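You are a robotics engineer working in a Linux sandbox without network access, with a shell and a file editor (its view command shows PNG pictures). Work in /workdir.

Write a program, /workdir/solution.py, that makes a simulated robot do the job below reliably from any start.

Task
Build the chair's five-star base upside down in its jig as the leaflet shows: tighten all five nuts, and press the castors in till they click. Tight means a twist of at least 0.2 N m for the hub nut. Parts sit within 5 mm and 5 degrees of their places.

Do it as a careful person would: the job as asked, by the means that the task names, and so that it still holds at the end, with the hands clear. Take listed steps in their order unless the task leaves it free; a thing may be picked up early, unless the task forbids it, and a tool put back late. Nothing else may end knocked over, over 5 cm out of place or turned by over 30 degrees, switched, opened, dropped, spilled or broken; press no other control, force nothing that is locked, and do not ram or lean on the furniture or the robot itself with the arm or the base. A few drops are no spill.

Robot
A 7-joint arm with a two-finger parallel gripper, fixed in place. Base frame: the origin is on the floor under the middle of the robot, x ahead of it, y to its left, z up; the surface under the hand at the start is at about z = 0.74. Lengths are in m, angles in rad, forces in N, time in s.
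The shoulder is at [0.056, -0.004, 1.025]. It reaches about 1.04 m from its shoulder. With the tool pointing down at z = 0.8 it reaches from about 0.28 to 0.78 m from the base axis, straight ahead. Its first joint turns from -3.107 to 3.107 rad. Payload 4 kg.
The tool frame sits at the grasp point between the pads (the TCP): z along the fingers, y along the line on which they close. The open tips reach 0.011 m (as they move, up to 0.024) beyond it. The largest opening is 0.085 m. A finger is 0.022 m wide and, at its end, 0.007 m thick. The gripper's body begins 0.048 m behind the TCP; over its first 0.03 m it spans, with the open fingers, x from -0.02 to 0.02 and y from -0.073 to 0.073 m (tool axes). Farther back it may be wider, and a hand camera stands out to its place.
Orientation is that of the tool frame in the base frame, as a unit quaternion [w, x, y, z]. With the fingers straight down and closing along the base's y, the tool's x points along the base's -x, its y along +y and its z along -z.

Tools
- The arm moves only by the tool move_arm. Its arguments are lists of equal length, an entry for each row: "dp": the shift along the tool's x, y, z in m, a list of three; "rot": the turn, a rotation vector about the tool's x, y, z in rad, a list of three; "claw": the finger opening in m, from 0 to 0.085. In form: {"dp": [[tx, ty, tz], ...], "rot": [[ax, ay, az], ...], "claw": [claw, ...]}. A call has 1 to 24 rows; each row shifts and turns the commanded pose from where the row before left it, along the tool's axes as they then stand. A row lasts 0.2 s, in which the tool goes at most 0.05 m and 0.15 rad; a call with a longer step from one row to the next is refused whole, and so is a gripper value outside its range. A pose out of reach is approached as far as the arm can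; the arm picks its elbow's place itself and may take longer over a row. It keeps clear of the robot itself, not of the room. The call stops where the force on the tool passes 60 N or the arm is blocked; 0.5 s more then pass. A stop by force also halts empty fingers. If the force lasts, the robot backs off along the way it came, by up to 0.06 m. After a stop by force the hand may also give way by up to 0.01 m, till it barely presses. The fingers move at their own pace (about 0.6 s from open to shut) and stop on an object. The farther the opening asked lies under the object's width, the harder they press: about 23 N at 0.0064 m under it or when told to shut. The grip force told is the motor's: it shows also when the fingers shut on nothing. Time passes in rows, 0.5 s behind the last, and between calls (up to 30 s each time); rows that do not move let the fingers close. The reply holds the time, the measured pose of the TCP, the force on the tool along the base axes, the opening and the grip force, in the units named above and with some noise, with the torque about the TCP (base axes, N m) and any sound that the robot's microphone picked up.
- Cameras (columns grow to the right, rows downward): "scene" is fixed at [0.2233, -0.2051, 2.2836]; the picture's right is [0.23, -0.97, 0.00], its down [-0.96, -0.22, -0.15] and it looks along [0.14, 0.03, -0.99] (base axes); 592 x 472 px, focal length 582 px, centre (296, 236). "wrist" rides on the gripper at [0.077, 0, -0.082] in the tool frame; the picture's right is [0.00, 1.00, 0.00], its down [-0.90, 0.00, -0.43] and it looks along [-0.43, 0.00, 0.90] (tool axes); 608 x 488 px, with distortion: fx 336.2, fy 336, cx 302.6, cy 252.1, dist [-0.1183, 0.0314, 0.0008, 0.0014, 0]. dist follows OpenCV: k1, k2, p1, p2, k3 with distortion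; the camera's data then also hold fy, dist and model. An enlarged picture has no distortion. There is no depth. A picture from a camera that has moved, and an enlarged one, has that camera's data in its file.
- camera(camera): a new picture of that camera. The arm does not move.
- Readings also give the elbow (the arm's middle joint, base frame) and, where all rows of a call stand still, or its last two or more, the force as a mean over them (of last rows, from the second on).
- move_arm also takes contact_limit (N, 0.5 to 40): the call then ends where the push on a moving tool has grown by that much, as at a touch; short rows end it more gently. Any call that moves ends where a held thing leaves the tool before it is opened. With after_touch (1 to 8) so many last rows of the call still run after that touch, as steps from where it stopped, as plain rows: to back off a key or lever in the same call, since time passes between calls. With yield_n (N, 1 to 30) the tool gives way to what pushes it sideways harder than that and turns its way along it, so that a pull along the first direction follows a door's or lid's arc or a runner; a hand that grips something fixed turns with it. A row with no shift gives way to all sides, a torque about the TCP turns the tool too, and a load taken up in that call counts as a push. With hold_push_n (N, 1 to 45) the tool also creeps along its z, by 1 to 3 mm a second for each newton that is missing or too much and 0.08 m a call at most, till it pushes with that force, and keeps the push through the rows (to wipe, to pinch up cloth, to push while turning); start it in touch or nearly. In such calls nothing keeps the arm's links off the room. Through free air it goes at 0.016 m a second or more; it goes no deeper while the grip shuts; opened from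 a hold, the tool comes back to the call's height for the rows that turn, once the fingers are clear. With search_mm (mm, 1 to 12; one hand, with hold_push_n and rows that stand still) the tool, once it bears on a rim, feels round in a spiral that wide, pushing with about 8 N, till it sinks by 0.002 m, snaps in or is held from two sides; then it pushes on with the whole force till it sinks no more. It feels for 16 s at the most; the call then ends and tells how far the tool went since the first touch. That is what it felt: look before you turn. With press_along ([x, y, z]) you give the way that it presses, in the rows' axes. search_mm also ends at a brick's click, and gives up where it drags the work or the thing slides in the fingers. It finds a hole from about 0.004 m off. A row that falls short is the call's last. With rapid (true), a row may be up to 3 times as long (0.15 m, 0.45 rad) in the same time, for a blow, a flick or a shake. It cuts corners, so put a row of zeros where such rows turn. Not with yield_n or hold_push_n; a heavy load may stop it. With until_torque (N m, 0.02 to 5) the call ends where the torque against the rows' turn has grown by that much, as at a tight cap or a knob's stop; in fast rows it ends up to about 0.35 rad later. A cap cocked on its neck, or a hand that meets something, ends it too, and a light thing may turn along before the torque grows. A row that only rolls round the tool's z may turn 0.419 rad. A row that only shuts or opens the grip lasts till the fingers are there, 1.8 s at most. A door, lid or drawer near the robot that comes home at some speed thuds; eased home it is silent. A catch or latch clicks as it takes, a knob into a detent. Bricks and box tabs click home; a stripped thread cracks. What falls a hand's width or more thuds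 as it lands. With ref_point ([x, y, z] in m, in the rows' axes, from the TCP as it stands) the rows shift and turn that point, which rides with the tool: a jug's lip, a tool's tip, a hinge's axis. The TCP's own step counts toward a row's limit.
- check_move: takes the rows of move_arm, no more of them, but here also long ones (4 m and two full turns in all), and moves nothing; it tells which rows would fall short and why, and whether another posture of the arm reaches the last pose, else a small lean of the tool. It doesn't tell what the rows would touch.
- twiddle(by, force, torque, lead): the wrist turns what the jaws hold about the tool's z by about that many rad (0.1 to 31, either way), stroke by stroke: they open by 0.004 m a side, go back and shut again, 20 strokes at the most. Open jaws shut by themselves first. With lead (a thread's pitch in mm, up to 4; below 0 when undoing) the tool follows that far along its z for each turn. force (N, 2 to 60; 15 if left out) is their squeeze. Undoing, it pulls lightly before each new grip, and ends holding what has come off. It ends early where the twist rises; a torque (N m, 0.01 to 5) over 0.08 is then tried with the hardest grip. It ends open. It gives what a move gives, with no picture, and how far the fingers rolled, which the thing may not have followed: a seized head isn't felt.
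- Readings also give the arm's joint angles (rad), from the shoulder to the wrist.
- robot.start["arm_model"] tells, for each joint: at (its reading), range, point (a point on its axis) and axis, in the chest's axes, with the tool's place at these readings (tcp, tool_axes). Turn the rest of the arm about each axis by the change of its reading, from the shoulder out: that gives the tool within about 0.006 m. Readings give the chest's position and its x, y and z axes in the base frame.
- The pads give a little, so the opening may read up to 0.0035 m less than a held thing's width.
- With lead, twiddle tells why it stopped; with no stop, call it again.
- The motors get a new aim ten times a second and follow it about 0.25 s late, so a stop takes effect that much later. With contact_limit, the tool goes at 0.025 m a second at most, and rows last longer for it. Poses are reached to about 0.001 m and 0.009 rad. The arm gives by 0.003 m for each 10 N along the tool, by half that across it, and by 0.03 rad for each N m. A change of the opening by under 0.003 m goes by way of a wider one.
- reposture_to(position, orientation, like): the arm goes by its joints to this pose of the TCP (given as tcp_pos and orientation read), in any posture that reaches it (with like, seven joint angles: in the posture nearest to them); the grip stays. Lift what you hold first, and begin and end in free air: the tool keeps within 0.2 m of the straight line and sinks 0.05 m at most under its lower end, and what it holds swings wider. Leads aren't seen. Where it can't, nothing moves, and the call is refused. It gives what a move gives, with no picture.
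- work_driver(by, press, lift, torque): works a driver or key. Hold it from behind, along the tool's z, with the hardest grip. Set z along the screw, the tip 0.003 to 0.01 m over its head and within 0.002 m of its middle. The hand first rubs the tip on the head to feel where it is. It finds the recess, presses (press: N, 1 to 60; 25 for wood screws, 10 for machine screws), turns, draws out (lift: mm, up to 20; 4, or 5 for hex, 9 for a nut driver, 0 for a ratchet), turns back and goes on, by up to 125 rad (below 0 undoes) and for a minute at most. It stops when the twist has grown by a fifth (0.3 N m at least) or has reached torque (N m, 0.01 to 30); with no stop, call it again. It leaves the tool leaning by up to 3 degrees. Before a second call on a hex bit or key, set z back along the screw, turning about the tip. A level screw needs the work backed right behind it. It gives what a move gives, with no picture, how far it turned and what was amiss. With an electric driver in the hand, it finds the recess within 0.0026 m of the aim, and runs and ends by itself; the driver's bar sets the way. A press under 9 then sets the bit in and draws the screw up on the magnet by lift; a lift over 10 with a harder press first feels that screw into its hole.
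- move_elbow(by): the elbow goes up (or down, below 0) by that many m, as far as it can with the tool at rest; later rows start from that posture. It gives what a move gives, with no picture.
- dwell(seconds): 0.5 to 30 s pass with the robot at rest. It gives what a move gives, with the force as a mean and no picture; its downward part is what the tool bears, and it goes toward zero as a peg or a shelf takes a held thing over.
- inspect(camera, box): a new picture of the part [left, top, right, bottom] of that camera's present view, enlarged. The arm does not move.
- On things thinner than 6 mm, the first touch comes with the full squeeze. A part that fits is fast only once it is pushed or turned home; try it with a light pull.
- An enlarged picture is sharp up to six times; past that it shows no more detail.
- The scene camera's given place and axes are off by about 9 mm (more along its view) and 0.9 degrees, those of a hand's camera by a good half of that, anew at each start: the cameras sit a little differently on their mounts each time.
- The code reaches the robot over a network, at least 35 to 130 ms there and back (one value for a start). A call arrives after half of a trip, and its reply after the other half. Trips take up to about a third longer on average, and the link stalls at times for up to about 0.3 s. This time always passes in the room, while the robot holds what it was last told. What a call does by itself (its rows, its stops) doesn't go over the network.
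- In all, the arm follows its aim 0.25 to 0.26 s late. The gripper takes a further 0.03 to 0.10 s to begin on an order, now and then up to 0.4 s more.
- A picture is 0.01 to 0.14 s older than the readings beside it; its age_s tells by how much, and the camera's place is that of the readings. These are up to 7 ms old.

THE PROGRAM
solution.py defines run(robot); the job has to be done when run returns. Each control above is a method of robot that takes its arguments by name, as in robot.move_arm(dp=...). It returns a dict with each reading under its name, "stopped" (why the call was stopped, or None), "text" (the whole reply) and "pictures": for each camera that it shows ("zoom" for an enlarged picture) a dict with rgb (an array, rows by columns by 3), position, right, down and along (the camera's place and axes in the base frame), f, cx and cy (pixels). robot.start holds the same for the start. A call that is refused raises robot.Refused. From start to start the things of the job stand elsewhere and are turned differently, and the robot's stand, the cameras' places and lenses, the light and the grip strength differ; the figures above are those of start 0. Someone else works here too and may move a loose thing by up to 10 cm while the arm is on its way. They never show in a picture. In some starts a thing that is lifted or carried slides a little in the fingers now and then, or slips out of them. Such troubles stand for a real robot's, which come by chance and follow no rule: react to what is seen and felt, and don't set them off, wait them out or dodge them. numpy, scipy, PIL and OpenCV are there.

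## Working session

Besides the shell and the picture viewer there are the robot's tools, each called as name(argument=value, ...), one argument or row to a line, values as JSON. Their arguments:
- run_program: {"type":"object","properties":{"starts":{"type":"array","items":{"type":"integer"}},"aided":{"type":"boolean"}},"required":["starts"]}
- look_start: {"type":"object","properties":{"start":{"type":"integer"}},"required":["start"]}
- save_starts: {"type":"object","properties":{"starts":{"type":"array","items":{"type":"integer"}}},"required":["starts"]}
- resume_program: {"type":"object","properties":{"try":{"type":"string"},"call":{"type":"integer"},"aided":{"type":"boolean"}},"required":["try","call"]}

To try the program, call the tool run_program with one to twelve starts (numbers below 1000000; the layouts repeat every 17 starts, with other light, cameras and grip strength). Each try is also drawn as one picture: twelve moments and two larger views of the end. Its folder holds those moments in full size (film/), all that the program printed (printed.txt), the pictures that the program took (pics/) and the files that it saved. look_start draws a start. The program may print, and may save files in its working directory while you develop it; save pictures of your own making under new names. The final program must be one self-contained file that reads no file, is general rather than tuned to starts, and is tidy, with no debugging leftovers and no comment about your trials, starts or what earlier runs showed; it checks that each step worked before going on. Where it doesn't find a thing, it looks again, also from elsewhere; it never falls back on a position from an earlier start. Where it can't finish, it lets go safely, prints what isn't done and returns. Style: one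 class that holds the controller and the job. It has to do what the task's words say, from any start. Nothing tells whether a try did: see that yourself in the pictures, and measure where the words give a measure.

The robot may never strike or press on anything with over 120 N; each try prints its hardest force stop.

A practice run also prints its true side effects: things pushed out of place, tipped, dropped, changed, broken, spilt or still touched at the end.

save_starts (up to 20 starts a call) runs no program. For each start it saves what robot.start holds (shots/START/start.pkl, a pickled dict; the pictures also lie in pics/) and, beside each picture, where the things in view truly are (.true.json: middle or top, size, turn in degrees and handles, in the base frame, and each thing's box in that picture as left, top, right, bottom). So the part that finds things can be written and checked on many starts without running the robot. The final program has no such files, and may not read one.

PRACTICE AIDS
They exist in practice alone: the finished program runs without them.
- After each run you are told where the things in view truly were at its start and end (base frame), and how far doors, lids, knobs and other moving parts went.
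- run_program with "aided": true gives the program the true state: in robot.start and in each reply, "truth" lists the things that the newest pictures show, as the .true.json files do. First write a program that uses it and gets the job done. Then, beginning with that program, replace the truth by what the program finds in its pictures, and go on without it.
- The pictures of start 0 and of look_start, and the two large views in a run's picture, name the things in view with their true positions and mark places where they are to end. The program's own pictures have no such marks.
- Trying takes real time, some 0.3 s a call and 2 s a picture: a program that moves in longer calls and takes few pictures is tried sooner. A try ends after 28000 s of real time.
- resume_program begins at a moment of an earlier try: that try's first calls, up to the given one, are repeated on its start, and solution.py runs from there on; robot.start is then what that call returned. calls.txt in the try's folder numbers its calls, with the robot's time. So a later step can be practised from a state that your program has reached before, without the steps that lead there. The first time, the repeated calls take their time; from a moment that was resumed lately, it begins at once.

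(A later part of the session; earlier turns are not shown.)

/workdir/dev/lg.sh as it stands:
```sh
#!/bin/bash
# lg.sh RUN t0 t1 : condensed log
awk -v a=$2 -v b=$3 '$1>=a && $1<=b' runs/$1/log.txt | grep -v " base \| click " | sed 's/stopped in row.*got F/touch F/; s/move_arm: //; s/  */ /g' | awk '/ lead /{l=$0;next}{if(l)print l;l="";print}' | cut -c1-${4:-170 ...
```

```bash
cd /workdir && dev/lg.sh 028_start9 0 9999 450
```

```text
 952.2 #3 pick castor d [0.3 0.1 0. ] r [ 0.005 -0. -0.001] 0.63 w 0.0665 
 952.2 #3 PLAN castor at [0.949 0.161 0.767] att 1 cost 0.18 place 1 pinch [0.019 0. 0.063] lean 0.78 -> att 0 at [0.487 0.121 0.821] lean 0.94
 972.4 #20 grip castor d [-2.4 0. 0.3] r [-0.003 0. 0.008] 0.58 w 0.0522 
 984.3 #30 lead castor d [-0.1 -0.5 21.8] r [-0.002 0.001 0. ] 4.71 w 0.0522 
 990.7 #31 SEARCH t: 990.7 | tcp_pos: [0.4849, 0.1287, 0.8428] | orientation: [0.359, 0.527, 0.726, -0.259] | force: [1.3, -1.0, 0.9] | mean force: [0.04, -0.23, 0.28] | wrist_torque: [0.02, -0.01, -0.05] | width: 0.0522 | grip_force: 42.3 | joint angles: [0.855, 0.885, 0.084, 1.66, 0.777, 1.232, 0.585] | elbow: [0.2809, 0.2442, 1.29] | joints allow a turn about the tool's z of: [5.236, -2.793] | the tool went since the first touch: [-0
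 990.7 #31 heard snap stopped stopped in row 3: it sank and bears again, or is held from two sides; the commanded pose is now the measured one F [1.3, -1.0, 0.9] at [0.4849, 0.1287, 0.8428] q [0.855, 0.885, 0.084, 1.66, 0.777, 1.232, 0.585]
 990.7 #31 search castor d [-0.2 3.4 1.3] r [-0.01 -0.025 0.002] 1.76 w 0.0522 
 1003.5 #39 review castor d [1.9 2.5 1. ] r [-0.018 -0.007 0.001] 0.78 w 0.0666 
 1009.2 #41 pick castor d [0.1 0.1 0. ] r [-0.001 0. 0.012] 0.68 w 0.0666 
 1009.2 #41 PLAN castor at [ 0.33 -0.524 0.792] att 0 cost 0.10 place 0 pinch [0.019 0. 0.063] lean 0.24 -> att 0 at [0.808 0.018 0.821] lean 0.29
 1027.2 #53 grip castor d [ 0.3 -0.6 -0.2] r [ 0.001 -0.002 0.008] 0.66 w 0.0524 
 1043.5 #65 lead castor d [ 0.1 -0.2 17. ] r [-0.002 -0.001 0.001] -0.13 w 0.0524 
 1055.7 #75 heard snap stopped None F [-2.6, -2.9, 4.4] at [0.8069, 0.0175, 0.8501] q [0.154, 1.124, 0.677, 0.754, -0.853, 1.232, -2.143]
 1069.0 #82 review castor d [ 0.9 -1.8 1. ] r [-0.001 -0.003 -0.004] 0.74 w 0.0666 
 1079.4 #85 pick castor d [0. 0. 0.] r [-0. 0. 0.004] 0.63 w 0.0666 
 1079.4 #85 PLAN castor at [ 0.33 -0.446 0.792] att 0 cost 0.10 place 3 pinch [0.019 0. 0.063] lean 0.18 -> att 0 at [ 0.487 -0.426 0.821] lean 0.23
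 1103.3 #101 grip castor d [-0.6 0.1 0.8] r [ 0.002 -0.006 0.01 ] 0.72 w 0.0530 
 1119.8 #113 lead castor d [ 0.3 -0.1 17.3] r [-0.001 -0.001 0.004] -0.02 w 0.0523 
 1128.3 #120 heard snap stopped None F [0.8, 2.1, 3.1] at [0.487, -0.4239, 0.8512] q [-0.962, 0.887, -0.571, 1.297, 0.749, 1.101, 1.487]
 1140.6 #127 review castor d [0.4 0.3 1.1] r [-0.002 -0.004 -0.003] 0.76 w 0.0668 
 1144.0 #129 pick castor d [-0.3 0.1 0. ] r [ 0. -0. -0.002] 0.69 w 0.0668 
 1144.0 #129 PLAN castor at [ 0.33 -0.368 0.792] att 0 cost 0.02 place 2 pinch [0.019 0. 0.063] lean 0.18 -> att 0 at [ 0.288 -0.151 0.821] lean 0.23
 1147.5 #132 PRINT sim time limit
```

```bash
cd /workdir; wc -l src/*; cat dev/final.py; cat dev/build.py; cat dev/r2.py; cat dev/r5.py
```

```text
  432 src/a_head.py
  152 src/b_see.py
   28 src/c_class.py
  190 src/d_move.py
  313 src/e_find.py
  293 src/f_hand.py
  290 src/g_job.py
 1698 total
import re
exec(open('dev/build.py').read().split('#MAIN')[0])
s=''.join(l for l in source().splitlines(True) if 'self.note(' not in l and '#DBG' not in l)
open('solution.py','w').write(s+'\n\ndef run(robot):\n    ChairBase(robot).work()\n')
import glob
def source(extra=''):
    parts=['a_head','c_class','d_move','b_see','e_find','f_hand','g_job']
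    import os
    return ''.join(open(f'src/{p}.py').read() for p in parts if os.path.exists(f'src/{p}.py')).rstrip()+'\n'+extra
#MAIN
import sys
open('solution.py','w').write(source(''.join('\n\n'+open(f).read() for f in sys.argv[1:])))
import pickle, traceback, builtins, time
_LOG=open('log.txt','w');_B=[None]
def _log(*a):
    r=_B[0].robot if _B[0] else None
    builtins.print(f"{r.t:7.1f} #{r.n}" if r else '',*a,file=_LOG);_LOG.flush()
def print(*a):
    _log('PRINT',*a);builtins.print(f"{_B[0].robot.t:.0f} #{_B[0].robot.n}",*a)
def _things(l): return [(t.kind.name,t.frame.copy(),t.place,t.sure) for t in l]
def _note(self,tag,kind,a,b,val):
    d=inv(b)@a if tag!='grip' else a@inv(b)
    if tag=='grip':
        t=(placed(a,kind.pins[0] if kind.fold==1 else (0,0,0))-placed(b,kind.pins[0] if kind.fold==1 else (0,0,0)))
    else: t=a[:3,3]-b[:3,3]
    more=''
    if tag=='locate':
        m=placed(a,kind.middle);tr=[x for l in self.truths[-4:] for x in l or [] if kind.name in x['name']]
        tr=min(tr,key=lambda x:norm(x['centre']-m)) if tr else {}
        more=f"at {m.round(3)} tilt {np.degrees(tilt(a)):.0f} yaw {np.degrees(yaw(a)):.0f} att {attitude_of(kind,a)} TRUTH {tr.get('centre')} {tr.get('tilt')} {tr.get('yaw')}"
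        self.events.append(dict(kind=kind.name,frame=a,point=b[:3,3],pics=(len(self.pics)-4,len(self.pics)),built=_things(self.built),loose=_things(self.loose)))
    _log(f"{tag:7s} {kind.name:6s} d {np.round(t*1000,1)} r {np.round(rotation(d),3)} {np.round(float(val),2) if not isinstance(val,tuple) else val} w {self.width:.4f} {more}")
    self.log.append(dict(tag=tag,kind=kind.name,a=a,b=b,pic=len(self.pics)-1))
ChairBase.note=_note
class _Count:
    def __init__(s,r): s.r=r;s.n=0;s.t=0;s.Refused=r.Refused;s.start=r.start;s.truth=None;s.drop=None;s.b=None;s.trace=[];s.limit=4500
    def __getattr__(s,k):
        f=getattr(s.r,k)
        def g(**kw):
            s.n+=1;dropped=False
            if k=='move_arm' and s.drop is not None and s.b.held and s.b.carrying:
                n=len(kw['dp'])
                if s.drop<n:
                    m=min(n,s.drop+2)
                    kw=dict(dp=kw['dp'][:m],rot=kw['rot'][:m],claw=[c if i<s.drop else min(.085,s.b.held.kind.width+.012) for i,c in enumerate(kw['claw'][:m])]);s.drop=None;dropped=True
                else: s.drop-=n
            if s.t>s.limit: raise SystemExit('sim time limit')
            r=f(**kw);s.trace.append((s.n,k,r.get('t'),r.get('tcp_pos'),r.get('orientation'),r.get('joint angles'),r.get('force'),r.get('width'),kw if k!='camera' else None,r.get('text') if k=='move_arm' else None));s.t=r.get('t',s.t);s.truth=r.get('truth')
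            if dropped: r=dict(r,stopped='the held thing left the tool (injected)')
            if 'search_mm' in kw: _log('SEARCH',r['text'][:400].replace('\n',' | '))
            if r.get('heard') or (r.get('stopped') and k!='twiddle'): _log(f"  {k}: heard {r.get('heard')} stopped {r.get('stopped')} F {r.get('force')} at {r.get('tcp_pos')} q {r.get('joint angles')}")
            return r
        return g
def _setup(robot):
    np.set_printoptions(precision=4,suppress=True,linewidth=200)
    b=_B[0]=ChairBase(_Count(robot));b.robot.b=b;b.log=[];b.pics=[];b.truths=[];b.events=[];b.carrying=False;pic=b.picture
    def picture():
        v=pic();b.pics.append((b.tool,b.width,b.robot.n));b.truths.append(b.robot.truth);return v
    b.picture=picture
    stock=b.take_stock
    def take_stock():
        stock();_log('stock',[t.kind.name for t in b.fixed],[sum(t.kind is k for t in b.loose) for k in b.kinds]);b.stock=_things(b.loose)
    b.take_stock=take_stock
    trav=b.travel
    def travel(target):
        b.carrying=True
        try: trav(target)
        finally: b.carrying=False
    b.travel=travel
    grasp=b.grasp
    def grasp_(p):
        k=p.thing.kind;_log(f"PLAN {k.name} at {middle_of(p.thing).round(3)} att {attitude_of(k,p.thing.frame)} cost {p.cost:.2f} place {p.place} pinch {np.round(p.pinch,3)} lean {np.pi-tilt(p.tool):.2f} -> att {attitude_of(k,p.goal)} at {placed(p.goal,k.middle).round(3)} lean {np.pi-tilt(p.goal@inv(p.grip)):.2f}");grasp(p)
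    b.grasp=grasp_
    rep=b.untangle
    def untangle(): _log('UNTANGLE',np.round(b.joints,2),b.tool[:3,3]);rep();_log('   ->',np.round(b.joints,2))
    b.untangle=untangle
    dr=b.drag
    def drag(t): _log('DRAG',t.kind.name,middle_of(t).round(3));dr(t);_log('   dragged',middle_of(t).round(3),b.force)
    b.drag=drag
    return b
def _save(b):
    pickle.dump(dict(trace=b.robot.trace,log=[p[:2] for p in b.pics],calls=[p[2] for p in b.pics],notes=b.log,cal=b.correction,jig=b.fixed[0].frame if b.fixed else None,fixed=_things(b.fixed),tint=b.table_tint,cam=b.camera_in_tool,desk=b.desk and b.desk.points[b.desk.vertices],truths=b.truths,events=b.events,stock=getattr(b,'stock',None),built=_things(b.built),loose=_things(b.loose)),open('state.pkl','wb'))
def _topple(b,kind,att):
    """puts the first part of a kind into an attitude"""
    thing=[t for t in b.loose if t.kind is kind][0]
    for _ in range(3):
        site=b.site(thing);plan=b.plan(thing,site,b.rests(thing,site,[att]))
        if not plan: print('no topple plan',att);return False
        if b.approach(plan): break
    b.grasp(plan);b.mount(plan);b.seek(kind,b.loose[0]);return True
def _closeups(b,kind):
    m=middle_of(b.loose[0])
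    for turn,lean in ((0,.2),(0,.75),(0,-.6)):
        v=b.look_at(m,.15,turn,lean);u=b.project(v,m)
        b.robot.inspect(camera='wrist',box=[int(u[0]-60),int(u[1]-48),int(u[0]+60),int(u[1]+48)])
def _drops(b,which):
    """which: {kind name: [rows of travel before each drop]}"""
    mount=b.mount
    def mount_(plan):
        l=which.get(plan.thing.kind.name)
        b.robot.drop=l.pop(0) if l else None
        try: mount(plan)
        finally: b.robot.drop=None
    b.mount=mount_
def _skip_tighten(b):
    b.tighten=lambda t:(b.forget(t),b.count_as_built(t.kind,t.frame,t.place))
def run(robot):
    b=_setup(robot);n=_start(robot);r=np.random.default_rng(n+SEED);R=lambda lo,hi:int(r.integers(lo,hi))
    try:
        b.robot.limit=LIMIT;b.take_stock()
        mode=MODES[n]
        if mode=='leg':
            b.build(b.hub);_drops(b,{'leg':[x for i in range(5) for x in (R(2,16),None,None)]});b.build(b.leg)
        elif mode=='nut':
            _drops(b,{'hub':[R(2,12)],'clamp plate':[R(2,14)],'nut':[x for i in range(5) for x in (R(1,10),None,None)]});_skip_tighten(b)
            for k in b.kinds[:4]:
                if not b.build(k): break
        elif mode=='castor':
            b.build(b.hub);b.build(b.leg)
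            _drops(b,{'castor':[x for i in range(5) for x in (R(2,22),None,None)]});b.build(b.castor)
        b.withdraw();print('end')
    except SystemExit as e: print(e)
    finally: _save(b)
SEED=0;LIMIT=1500
MODES={2:'leg',3:'leg',6:'leg',4:'nut',7:'nut',8:'nut',9:'castor',10:'castor'}
```

```bash
cd /workdir; cat src/a_head.py src/c_class.py src/d_move.py
```

```text
"""Builds a chair's five-star base upside down in its jig: hub, legs, clamp plate, nuts, castors.

Every thing is a model made of convex solids. The wrist camera finds a part by its colour and outline and
measures it, on the table and again in the hand, by fitting the model's edges to the picture. Poses are
4x4 matrices in the base frame. A step that fails raises RuntimeError; the part is then sought again,
turned back upright by regrasping if it has fallen over, and the step is repeated.
"""
from itertools import product
from types import SimpleNamespace

import cv2
import numpy as np
from numpy.linalg import inv, norm
from scipy import ndimage
from scipy.spatial import ConvexHull
from scipy.spatial.transform import Rotation

UP = np.array([0.0, 0.0, 1.0])
FIFTH = 2 * np.pi / 5
TABLE = 0.74                   # rough height of the table; the jig gives the exact one
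SHOULDER = np.array([0.06, 0.0, 1.025])
UPPER_ARM, FOREARM, WRIST = 0.421, 0.314, 0.3095
SPAN = (0.255, 0.725)          # usable distances from the shoulder to the wrist joint
STRENGTH = 34.5                # the shoulder's usable torque
OPEN = 0.085
AREA = np.array([(0.1, -0.95), (1.15, 0.95)])      # corners of the maps
CELL, FINE = 0.003, 0.001                          # grids of the colour maps and of the height maps

STUD_CIRCLE, STUD_TOP = 0.066, 0.0595      # on the hub, from its underside
LEG_LENGTH, SOCKET_TOP = 0.204, 0.038      # on a leg, from the foot of its root hole
AXLE = (0.019, 0.0, 0.063)                 # on a castor, from the end of its stem
PITCH_MM, THREAD = 1.25, 0.0066            # a nut's pitch, and how far it is screwed down
TORQUE = 0.27                              # asked of each nut, with a reserve over the 0.2 N m that it needs


def pose(at=(0, 0, 0), turn=(0, 0, 0)):
    """Pose from a position and a rotation vector."""
    result = np.eye(4)
    result[:3, :3], result[:3, 3] = Rotation.from_rotvec(turn).as_matrix(), at
    return result


BACK = pose((0, 0, -0.04))                     # how the hand draws back from a thing
RACKED = pose((0, 0, 0.0085), (0, 0.05, 0))    # how a castor stands over the table in its rack


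def spin(angle):
    return pose(turn=angle * UP)


def spins(count):
    return [spin(2 * np.pi * k / count) for k in range(count)]


def turned_about(point, turn):
    return pose(point) @ turn @ inv(pose(point))


def raised(frame, height):
    return pose(height * UP) @ frame


def placed(frame, points):
    return np.asarray(points) @ frame[:3, :3].T + frame[:3, 3]


def rotation(frame):
    return Rotation.from_matrix(frame[:3, :3]).as_rotvec()


def yaw(frame):
    """Turn about the vertical of a pose, or of each in an array, whether its z points up or down."""
    sign = np.sign(frame[..., 2, 2])
    return np.arctan2(frame[..., 1, 0] - sign * frame[..., 0, 1], frame[..., 0, 0] + sign * frame[..., 1, 1])


def tilt(frame):
    return np.arccos(np.clip(frame[..., 2, 2], -1, 1))


def wrap(angle):
    return (angle + np.pi) % (2 * np.pi) - np.pi


def polar(point):
    """Bearing and distance of a point from the arm's first joint."""
    x, y = point[..., 0] - SHOULDER[0], point[..., 1] - SHOULDER[1]
    return np.arctan2(y, x), np.hypot(x, y)


def around(bearing, distance, height):
    return np.array([SHOULDER[0] + distance * np.cos(bearing), SHOULDER[1] + distance * np.sin(bearing), height])


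def hand_pose(at, heading, lean=0.0):
    """Fingers down and the camera towards the heading; lean swings the fingertips that way."""
    return pose(at, heading * UP) @ pose(turn=(0, -lean, 0)) @ pose(turn=(np.pi, 0, 0))


def arm_shape(tool):
    """For a tool pose, elbow up: the distance and bearing of the wrist, and the slopes of upper arm and forearm."""
    line = tool[..., :3, 3] - WRIST * tool[..., :3, 2] - SHOULDER
    span = norm(line, axis=-1)
    slope = np.arcsin(line[..., 2] / span)
    upper, lower = (np.arccos(np.clip((one ** 2 + span ** 2 - other ** 2) / (2 * one * span), -1, 1))
                    for one, other in ((UPPER_ARM, FOREARM), (FOREARM, UPPER_ARM)))
    return span, np.arctan2(line[..., 1], line[..., 0]), slope + upper, slope - lower


def joint_angles(tool):
    """The arm's plainest posture for a tool pose."""
    _, bearing, upper, lower = arm_shape(tool)
    wrist = inv(spin(bearing) @ pose(turn=(0, np.pi / 2 - lower, 0))) @ tool
    sign = 1 if wrist[0, 2] > 0 else -1
    return [bearing, np.pi / 2 - upper, 0.0, upper - lower, -np.arctan2(sign * wrist[1, 2], sign * wrist[0, 2]),
            sign * tilt(wrist), np.arctan2(sign * wrist[2, 1], sign * wrist[2, 0])]


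def tool_pose(joints):
    """Where the tool stands at these joint angles."""
    tool = pose(SHOULDER, joints[0] * UP)
    for bend, length, roll in zip(joints[1::2], (UPPER_ARM, FOREARM, WRIST), joints[2::2]):
        tool = tool @ pose(turn=(0, bend, 0)) @ pose(length * UP, -roll * UP)
    return tool @ spin(np.pi)


def wrist_bend(tool):
    """The way the fingers point, along the forearm and upwards from it."""
    _, bearing, _, slope = arm_shape(tool)
    outward, upward = np.cos(bearing) * tool[..., 0, 2] + np.sin(bearing) * tool[..., 1, 2], tool[..., 2, 2]
    return np.cos(slope) * outward + np.sin(slope) * upward, np.cos(slope) * upward - np.sin(slope) * outward


def in_reach(tool):
    """Whether the arm gets to a tool pose with its wrist neither straight nor bent to the limit."""
    span, bearing, _, _ = arm_shape(tool)
    along = wrist_bend(tool)[0]
    return (SPAN[0] < span) & (span < SPAN[1]) & (np.cos(2.0) < along) & (along < np.cos(0.15)) & (abs(bearing) < 2)


def within_reach(tool):
    """The nearest pose to which the arm stretches at the same height and attitude."""
    wrist = placed(tool, (0, 0, -WRIST))
    bearing, distance = polar(wrist)
    limits = np.sqrt(np.maximum(np.square(SPAN) - (wrist[2] - SHOULDER[2]) ** 2, 0))
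    return pose(around(bearing, np.clip(distance, *limits), wrist[2]) - wrist) @ tool


def strain(tool):
    """How awkward a tool pose is for the arm; infinite where it or the way up from it is out of reach."""
    span, bearing, _, _ = arm_shape(tool)
    lean = np.pi - tilt(tool)
    cost = 0.3 * lean ** 2 + 0.003 * wrap(yaw(tool) - bearing) ** 2 + 5 * np.maximum(0, span - SPAN[1] + 0.03)
    cost += 2 * np.maximum(0, wrist_bend(tool)[1] + 0.3)
    room_to_rise = in_reach(raised(tool, 0.05)) & (wrist_bend(raised(tool @ BACK @ BACK, 0.04))[0] > np.cos(2.0))
    return np.where(in_reach(tool) & room_to_rise & (lean < 1.1), cost, np.inf)


def burden(tool, weight):
    """Torque on the shoulder at a tool pose, with a load of that weight in the hand."""
    _, _, upper, lower = arm_shape(tool)
    elbow = UPPER_ARM * np.cos(upper)
    return 19.4 * elbow + 19.6 * (elbow + FOREARM * np.cos(lower)) + (11.1 + weight) * polar(tool[:3, 3])[1]


def fingertip(width):
    """How far the fingertips reach beyond the TCP at this opening."""
    return np.sqrt(0.0575 ** 2 - (width / 2 - 0.0057) ** 2) - 0.033


def circle(radius, x=0.0, y=0.0, corners=32):
    angles = np.arange(corners) * 2 * np.pi / corners
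    return (x, y) + radius / np.cos(np.pi / corners) * np.c_[np.cos(angles), np.sin(angles)]


def rounded(centres, radius):
    """Outline of a convex polygon whose corners are arcs about these centres."""
    points = np.vstack([circle(radius, x, y, 20) for x, y in centres])
    return points[ConvexHull(points).vertices]


def oblong(start, end, half, radius):
    return rounded(product((start + radius, end - radius), (radius - half, half - radius)), radius)


def prism(outline, *heights):
    return np.vstack([np.c_[outline, np.full(len(outline), z)] for z in heights])


def fivefold(solids):
    return [placed(turn, solid) for turn in spins(5) for solid in solids]


def skin(solids, spacing):
    """Points spread over the surfaces of convex solids, with all their corners."""
    points = []
    for corners in solids:
        for a, b, c in corners[ConvexHull(corners).simplices]:
            steps = np.linspace(0, 1, int(max(norm(b - a), norm(c - a)) / spacing) + 2)
            shares = np.stack(np.meshgrid(steps, steps), -1).reshape(-1, 2)
            points.append(a + shares[shares.sum(1) < 1.001] @ [b - a, c - a])
    points = np.vstack(points)
    return np.vstack([points[np.unique((points / spacing).round(), axis=0, return_index=True)[1]], *solids])


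def outside(body, points):
    """How far points lie outside a convex body."""
    return (points @ body.planes[:, :3].T + body.planes[:, 3]).max(1)


def gap(model, points):
    """How near points come to a model, up to 0.01 m; below zero where they lie in it."""
    least = 0.01
    for body in model.bodies:
        least = outside(body, points[norm(points - body.middle, axis=1) < body.radius + least]).min(initial=least)
    return least


def height_at(heights, points):
    """Values of a height map under these points."""
    cells = np.clip(((points[..., :2] - AREA[0]) / FINE).astype(int), 0, np.array(heights.shape) - 1)
    return heights[cells[..., 0], cells[..., 1]]


def headroom(heights, frames, points):
    """How far the points, at a pose or at each in an array, stand over a height map."""
    points = points @ np.swapaxes(frames[..., :3, :3], -1, -2) + frames[..., None, :3, 3]
    return (points[..., 2] - height_at(heights, points)).min(-1)


def edge_samples(start, end, one, other, spacing):
    """Samples of an edge: place, direction and the normals of the two faces that meet there."""
    count = max(1, round(norm(end - start) / spacing))
    return [(start + (k + 0.5) / count * (end - start), (end - start) / norm(end - start), one, other)
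            for k in range(count)]


def convex_body(corners, spacing):
    hull = ConvexHull(corners)
    normals, edges = hull.equations[:, :3], []
    for (face, k), other in np.ndenumerate(hull.neighbors):
        if other > face and normals[face] @ normals[other] < 0.9999:
            edges += edge_samples(*corners[np.delete(hull.simplices[face], k)], normals[face], normals[other], spacing)
    middle = corners.mean(0)
    return SimpleNamespace(corners=corners, planes=np.unique(hull.equations.round(6), axis=0), edges=np.array(edges),
                           middle=middle, radius=norm(corners - middle, axis=1).max())


def shape(solids, marks=(), bores=(), spacing=0.003):
    """Model from the corners of convex solids and from outlines on level faces; of a bore only the near side shows."""
    bodies, edges = [convex_body(corners, spacing) for corners in solids], []
    for body in bodies:
        gaps = [outside(other, body.edges[:, 0]) for other in bodies if other is not body]
        edges += list(body.edges[np.min(gaps, axis=0) > 1e-4] if gaps else body.edges)
    for outline, is_bore in [(mark, False) for mark in marks] + [(bore, True) for bore in bores]:
        for start, end in zip(outline, np.roll(outline, -1, 0)):
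            edges += edge_samples(start, end, UP, np.cross(UP, end - start) if is_bore else -UP, spacing)
    return SimpleNamespace(bodies=bodies, edges=np.array(edges), corners=np.vstack(solids))


def jig_fittings():
    """The white parts on one arm of the jig: the hub's stop, the leg's pad and its two guides."""
    stop = placed(spin(FIFTH / 2), prism(oblong(0.079, 0.088, 0.017, 0.002), 0.012, 0.0185))
    pad = prism(oblong(0.225, 0.2866, 0.024, 0.003), 0.012, 0.02)
    return [stop, pad] + [prism(oblong(0.226, 0.247, 0.0035, 0.001) + (0, y), 0.02, 0.031) for y in (0.0185, -0.0185)]


def jig_shape():
    arm = prism(oblong(0.0, 0.292, 0.0277, 0.008), 0.0, 0.012)
    return shape([prism(circle(0.101, corners=90), 0.0, 0.012)] + fivefold([arm] + jig_fittings()[:2]),
                 marks=fivefold([prism(circle(0.004, 0.15, corners=16), 0.0122)]), spacing=0.005)


def leaflet_shape():
    """The leaflet on its slanting stand, from the middle of its lower edge."""
    return shape([np.array([(x, y, z) for x, z in ((0.0, 0.003), (0.14, 0.266), (0.14, 0.003))
                            for y in (0.209, -0.209)])], spacing=0.005)


def stud_solid(x):
    shank, end = circle(0.004, x, corners=16), circle(0.003, x, corners=16)
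    return np.vstack([prism(shank, 0.008, STUD_TOP - 0.001), prism(end, STUD_TOP)])


def pentagon_shape(thickness, collar, solids=(), bores=()):
    outline = rounded([0.0785 * turn[:2, 0] for turn in spins(5)], 0.014)
    return shape([prism(outline, 0.0, thickness), prism(circle(0.0285), 0.0, collar)] + fivefold(solids),
                 bores=[prism(circle(0.025), collar)] + fivefold(bores))


def leg_shape():
    top = prism(oblong(-0.0135, 0.0335, 0.0135, 0.003), 0.032)
    root = np.vstack([prism(oblong(-0.015, 0.035, 0.015, 0.0045), 0.0, 0.0305), top])
    shaft = np.array([(x, side * (half - inset), z)
                      for x, half, height in ((0.035, 0.015, 0.031), (0.192, 0.0115, 0.0235)) for side in (1, -1)
                      for inset, z in ((0.004, 0), (0, 0.004), (0, height - 0.004), (0.004, height))])
    boss, hole = circle(0.0146, LEG_LENGTH), circle(0.0045, corners=24)
    model = shape([root, shaft, np.vstack([prism(circle(0.012, LEG_LENGTH), 0.0), prism(boss, 0.003, SOCKET_TOP)])],
                  marks=[top, prism(hole, 0.032), prism(hole, 0.0), prism(boss, SOCKET_TOP),
                         prism(circle(0.0062, LEG_LENGTH, corners=24), SOCKET_TOP)])
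    flanks = [sample for k, side in ((1, 1), (2, 1), (5, -1), (6, -1))
              for sample in edge_samples(shaft[k], shaft[k + 8], (0, side, 1.1), (0, -side, 1.1), 0.003)]
    model.edges = np.vstack([model.edges, flanks])
    return model


def castor_shape(frame):
    upright = pose(AXLE, (np.pi / 2, 0, 0))
    wheels = [np.vstack([prism(circle(0.0248), 0.0105 * side, 0.0228 * side),
                         prism(circle(0.0238), 0.0098 * side, 0.024 * side)]) for side in (1, -1)]
    caps = [prism(circle(0.0126), 0.024 * side, 0.0255 * side) for side in (1, -1)]
    stem = np.vstack([prism(circle(0.0053), 0.003, 0.022), prism(circle(0.004), 0.0)])
    housing = prism(oblong(-0.02, 0.02, 0.019, 0.008), -0.0099, 0.0099)
    barrel = np.vstack([prism(circle(0.0098), 0.022), prism(circle(0.0077), 0.051)])
    solids = [placed(upright, solid) for solid in wheels + caps + [housing]] + [stem, barrel]
    return shape([placed(frame, solid) for solid in solids], spacing=0.002)


def nut_shape():
    lobes, collar = circle(0.0123, corners=12), circle(0.0092, corners=24)
    body = np.vstack([prism(lobes, 0.004, 0.0135), prism(circle(0.0116, corners=12), 0.014), prism(collar, 0.002)])
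    rings = [prism(circle(radius, corners=24), z) for radius, z in product((0.0042, 0.0059), (0.0, 0.014))]
    return shape([body, prism(collar, 0.0, 0.002)], marks=rings + [prism(collar, 0.0)], spacing=0.0015)


def finger_solids(width, tip=None):
    inner, tip = width / 2, tip or fingertip(width)
    links = [(0.011, [(inner, tip), (inner + 0.007, tip), (inner + 0.013, tip - 0.0375), (inner, tip - 0.0375)]),
             (0.0135, [(inner + 0.013, tip - 0.033), (inner + 0.031, tip - 0.048), (0.07, -0.085), (0.02, -0.08)]),
< truncated lines 330-391 >
...of("rack", rack, colour="wood", level=0.015, fold=2, twist=0.04, support=0.35),
            kind_of("racked castor", castor_shape(RACKED), count=5, level=0.07, turns=4, twist=0.25, support=0.55),
            kind_of("leaflet", leaflet_shape(), colour="any", level=0.01, turns=2, support=0.6))


def part_kinds():
    def all_round(height, count, cost=0.0):
        return [((0, 0, height), turn[:3, 0], cost) for turn in spins(2 * count)[:count]]

    x, y, z = np.eye(3)
    quarter = np.pi / 2
    studs = [STUD_CIRCLE * turn[:3, 0] for turn in spins(5)]
    hole = prism(circle(0.0045, STUD_CIRCLE, corners=16), 0.006)
    shaft = [((along, 0, height), line, cost) for along, cost in ((0.078, 0.0), (0.055, 0.6), (0.1, 0.6))
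             for height, line in ((0.016, y), (0.0145, z))]
    treads = [(AXLE + offset * y, (np.cos(angle), 0, np.sin(angle)), 1.0)
              for offset, angle in product((0.0185, -0.0185), np.radians(np.arange(0, 180, 20)))]
    return (
        kind_of("hub", pentagon_shape(0.008, 0.0395, solids=[stud_solid(STUD_CIRCLE)]), level=0.006, fold=5, support=0.55,
                holds=all_round(0.032, 20), bite=0.012, width=0.0565, opening=0.072, entry=0.007, pins=studs,
                weight=6.0),
        kind_of("leg", leg_shape(), count=5, level=0.03, turns=2, support=0.4,
                lookalikes=[turned_about((0.102, 0, 0.014), end @ pose(turn=k * quarter * x))
                            for end in spins(2) for k in range(4)],
                attitudes=[(quarter * turn, 0.0) for turn in (0 * x, -y, x, -x, 2 * x)],
                holds=shaft, bite=0.012, width=0.0283, opening=0.042, side=0.45, entry=STUD_TOP - 0.008, front=0.03,
                feel=0.9),
        kind_of("clamp plate", pentagon_shape(0.006, 0.022, bores=[hole]), level=0.005, fold=5,
                holds=all_round(0.016, 20), bite=0.007, width=0.0565, opening=0.072, entry=STUD_TOP - 0.04, pins=studs),
        kind_of("nut", nut_shape(), count=5, colour="orange", level=0.011, fold=12, twist=0.26,
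                lookalikes=[turned_about(0.008 * z, pose(turn=2 * quarter * x))],
                attitudes=[(0 * x, 0.7), (quarter * x, 0.2), (2 * quarter * x, 0.0)],
                holds=all_round(0.009, 6) + all_round(0.006, 6, 0.3), bite=0.006, width=0.0255, opening=0.038, side=0.25,
                entry=0.0065, feel=1.5),
        kind_of("castor", castor_shape(pose()), count=5, level=0.025, twist=0.25, support=0.55,
                lookalikes=[turned_about(AXLE, end @ pose(turn=angle * y))
                            for end, angle in product(spins(2), np.radians(np.arange(0, 360, 30)))],
                attitudes=[(0.94 * y, 0.45), (-1.71 * y, 0.45), (quarter * x, 0.0), (-quarter * x, 0.0)],
                holds=[(AXLE, y, 0.0)] + treads, bite=0.016, width=0.052, opening=0.066, entry=0.0215, front=0.03,
                slack=0.002))


class ChairBase:
    """The controller and the job."""

    def __init__(self, robot):
        self.robot = robot
        self.chance = np.random.default_rng(0)
        self.claw, self.heard = OPEN, ""
        self.held = None                # the part in the hand: kind, grip, pinch, cant
        self.read(robot.start)
        self.camera_in_tool = inv(self.tool) @ self.mount_of(robot.start["pictures"]["wrist"])
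        camera = placed(self.camera_in_tool, prism(oblong(-0.028, 0.028, 0.025, 0.006), -0.033, 0.011))
        self.hand_body = skin([palm_solid(0.003), camera, prism(circle(0.05, corners=8), -0.16, -WRIST)], 0.009)
        self.correction = np.eye(4)     # the camera's true pose in its given one
        self.table, self.table_tint, self.desk = TABLE, None, None
        self.surveys = 0
        self.setbacks = 0               # failed steps since the last part came home
        self.jig, self.fittings, self.rack, self.racked, self.leaflet = fixture_kinds()
        self.hub, self.leg, self.plate, self.nut, self.castor = self.kinds = part_kinds()
        self.fixed = []                 # the jig, first, and the other fixtures
        self.loose = []                 # parts lying about, in the order in which to take them
        self.built = []                 # parts that are home

    def things(self, but=None):
        return [thing for thing in self.fixed + self.loose + self.built if thing is not but]

    def forget(self, thing):
        self.loose = [other for other in self.loose if other is not thing]

    # Moving

    def read(self, reply):
        w, x, y, z = reply["orientation"]
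        self.tool = pose(reply["tcp_pos"], Rotation.from_quat([x, y, z, w]).as_rotvec())
        self.width, self.joints = reply["width"], reply["joint angles"]
        self.force = np.array(reply.get("mean force", reply["force"]))
        self.heard += str(reply.get("heard") or "")
        if self.held and (self.width < 0.5 * self.held.kind.width or "left the tool" in (reply["stopped"] or "")):
            raise RuntimeError(f"the {self.part_with().kind.name} slipped out of the fingers")
        return reply

    def carried(self):
        return thing_of(self.held.kind, self.tool @ self.held.grip, sure=False)

    def part_with(self):
        """Counts the held part as loose again, and as the next to be looked for."""
        self.loose.insert(0, self.carried())
        self.held = None
        return self.loose[0]

    def follow(self, path, still=0, **options):
        """Runs through these tool poses, one a row, and rests for some rows. Returns why it stopped, if it did."""
        rows = [inv(before) @ after for before, after in zip([self.tool] + path, path)] + [np.eye(4)] * still
        for first in range(0, len(rows), 24):
            if first and not self.is_at(path[:first][-1], slack=2):
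                break
            batch = rows[first:first + 24]
            reply = self.read(self.robot.move_arm(dp=[row[:3, 3].tolist() for row in batch],
                                                  rot=[rotation(row).tolist() for row in batch],
                                                  claw=[self.claw] * len(batch), **options))
            if reply["stopped"]:
                return reply["stopped"]
        return None

    def is_at(self, target, slack=1):
        error = inv(self.tool) @ target
        return norm(error[:3, 3]) < 0.015 * slack and norm(rotation(error)) < 0.05 * slack

    def straight(self, target, step=0.03, **options):
        """Moves the TCP, or the origin of what it holds, along a straight line."""
        grip = self.held.grip if self.held else np.eye(4)
        start, end = self.tool @ grip, target @ grip
        shift, turn = end[:3, 3] - start[:3, 3], rotation(inv(start) @ end)
        count = int(max(norm(shift) / step, norm(turn) / 0.1)) + 1
        return self.follow([pose(shift * k / count) @ start @ pose(turn=turn * k / count) @ inv(grip)
                            for k in range(1, count + 1)], **options)

    def creep(self, target, limit, step=0.004):
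        """Moves to the target, unless a push of that many newtons builds up. Tells whether one did."""
        free = self.force
        for _ in range(3):
            if not self.straight(target, step, contact_limit=limit):
                return False
            self.follow([], still=3)
            if norm(self.force - free) > limit / 2:
                break
        return True

    def nudge(self, target, still=0):
        """One small step to the target's height and most of the way to the rest of it, since small moves overshoot."""
        shift = (target[:3, 3] - self.tool[:3, 3]) * (0.65, 0.65, 1.0)
        self.straight(pose(shift) @ self.tool @ pose(turn=0.65 * rotation(inv(self.tool) @ target)), still=still)

    def settle(self, target, pins=((0, 0, 0),)):
        """Nudges the tool until the pins, given in its axes, stand where they would at the target, or it is held up."""
        free = self.force
        for tolerance in np.linspace(0.0003, 0.0008, 14):
            error = placed(target, pins) - placed(self.tool, pins)
            askew = norm(rotation(inv(self.tool) @ target))
            if norm(error * (1, 1, 0.4), axis=1).max() < tolerance and askew < 25 * tolerance:
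                break
            if norm(self.force - free) > 5:
                break
            self.nudge(target)

    def set_claw(self, opening):
        if opening != self.claw:
            self.claw = opening
            self.follow([], still=1)

    def weigh(self, rows=8):
        """Mean upward force on the tool at rest."""
        self.follow([], still=rows)
        return self.force[2]

    def relief(self, things, margin):
        """Height map of the table with these things on it, each widened by the margin."""
        heights = np.full(((AREA[1] - AREA[0]) / FINE).astype(int), self.table, np.float32)
        for thing in things:
            for body in thing.kind.model.bodies:
                corners, planes = placed(thing.frame, body.corners), body.planes @ inv(thing.frame)
                outline = np.clip((corners[:, :2] - AREA[0]) / FINE, 0, np.array(heights.shape) - 1).astype(np.int32)
                low = outline.min(0)
                mask = np.zeros(outline.max(0) - low + 1, np.uint8)
                cells = np.argwhere(cv2.fillConvexPoly(mask, cv2.convexHull(np.fliplr(outline - low).copy()), 1)) + low
                roof = planes[planes[:, 2] > 0.2]
                tops = -((AREA[0] + (cells + 0.5) * FINE) @ roof[:, :2].T + roof[:, 3]) / roof[:, 2]
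                heights[tuple(cells.T)] = np.maximum(heights[tuple(cells.T)], tops.min(1, initial=corners[:, 2].max()))
        return ndimage.maximum_filter(heights, 2 * round(margin / FINE) + 1)

    def safe_heights(self, tools):
        """TCP heights at which the hand and its load, posed like this, pass over all that is or may be there."""
        movable = [thing for thing in self.loose if thing.kind is not self.castor]
        heights = np.maximum(self.relief(self.things(), 0.015), self.relief(movable, 0.1))
        floor = 0.02 if self.held else 0.05 if self.fixed and all(thing.sure for thing in self.loose) else 0.12
        heights = np.maximum(heights, self.table + floor)
        return tools[:, 2, 3] + 0.012 - headroom(heights, tools, self.hand_points())

    def hand_points(self):
        """Points on the hand and its load, in the tool's axes."""
        load = [placed(self.held.grip, self.held.kind.skin)] if self.held else []
        return np.vstack([self.hand_body, skin(finger_solids(self.width), 0.005), *load])

    def under_open_sky(self, tool):
        """A tool pose, drawn back along the fingers as far as is needed for the way up from it to be free."""
        tools = np.array([tool @ pose(-back * UP) for back in np.arange(0, 0.13, 0.02)])
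        return tools[np.argmax(headroom(self.relief(self.things(), 0.008), tools, self.hand_points()) > 0)]

    def route(self, target):
        """Tool poses that rise, swing round the first joint over what is in the way, and sink to the target.

        For the swing the hand gives up as much of its lean as keeps the wrist from straightening or bending too far.
        """
        def coordinates(tool, joints):
            bearing, distance = polar(tool[:3, 3])
            roll = joints[4] + joints[6]
            return np.r_[bearing, distance, tool[2, 3], roll + wrap(yaw(tool) - bearing - roll),
                         rotation(spin(-bearing) @ tool @ inv(hand_pose((0, 0, 0), yaw(tool) - bearing)))]

        def tools_at(points):
            return np.array([within_reach(pose(around(*point[:3]), point[0] * UP) @ pose(turn=point[4:])
                                          @ hand_pose((0, 0, 0), point[3])) for point in points])

        def line(one, other):
            return np.linspace(one, other, int(norm((other - one) * [200, 200, 200, 50, 50, 50, 50])) + 2)

        start, end = coordinates(self.tool, self.joints), coordinates(target, joint_angles(target))
        if abs(end[3]) > 2.9 and abs(end[3] - start[3]) > np.pi and abs(start[3]) > 2:
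            end[3] -= 2 * np.pi * np.sign(end[3])
        for lean in np.linspace(1, 0, 4):
            kept = np.array([1, 1, 1, 1, lean, lean, lean])
            first, last = line(start, start * kept), line(end * kept, end)
            flight = np.vstack([first, line(first[-1], last[0]), last])
            needed = np.maximum(flight[:, 2], self.safe_heights(tools_at(flight)))
            flight[:, 2] = (needed - 0.002 * abs(np.subtract.outer(*[np.arange(len(flight))] * 2))).max(1)
            along, upward = wrist_bend(tools_at(flight[len(first):-len(last)]))
            if along.min() > np.cos(1.95) and abs(upward).min() > 0.15:
                break
        step, path = 0.027 if self.held else 0.039, [self.tool]
        for stretch in (line(start, flight[0]), flight, line(flight[-1], end)):
            for tool in tools_at(stretch):
                row = inv(path[-1]) @ tool
                if norm(row[:3, 3]) > step or norm(rotation(row)) > 0.115:
                    path.append(tool)
            path.append(tool)
        return path[1:]

    def travel(self, target):
        """Takes the route to the target; where the arm's posture can't follow it, once more from the plainest one."""
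        for again in (False, True):
            if again or self.joints[5] < 0 and abs(self.joints[4]) > 1.7:
                self.untangle()
            elif abs(self.joints[2]) > 0.8:
                self.read(self.robot.move_elbow(by=0.2))
            path = self.route(target)
            stopped = self.follow(path)
            if not stopped and not self.is_at(path[-1]) and self.is_at(path[-1], slack=3):
                stopped = self.straight(path[-1])
            if self.is_at(path[-1]):
                return
            if norm(self.force) > 15:
                raise RuntimeError(f"the arm was stopped on its way: {stopped}")
        raise RuntimeError("the arm fell short")

    def untangle(self):
        """Takes the hand well over the table, and then the arm by its joints, in stages, into its plainest posture."""
        self.straight(within_reach(raised(self.tool, max(0.0, self.table + 0.25 - self.tool[2, 3]))))
        bearing, height = polar(self.tool[:3, 3])[0], self.tool[2, 3]
        plain = joint_angles(hand_pose(around(bearing, 0.42, self.table + 0.33), bearing))
        for joints in np.linspace(self.joints, plain, 2 + int(abs(np.subtract(self.joints, plain)[:6]).max() / 0.7))[1:]:
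            tool = tool_pose(joints)
            tool[2, 3] = max(tool[2, 3], min(height, self.table + 0.25))
            x, y, z, w = Rotation.from_matrix(tool[:3, :3]).as_quat()
            try:
                self.read(self.robot.reposture_to(position=tool[:3, 3].tolist(), orientation=[w, x, y, z],
                                                  like=joints.tolist()))
            except self.robot.Refused as reason:
                print(f"a change of posture was refused: {reason}")
```

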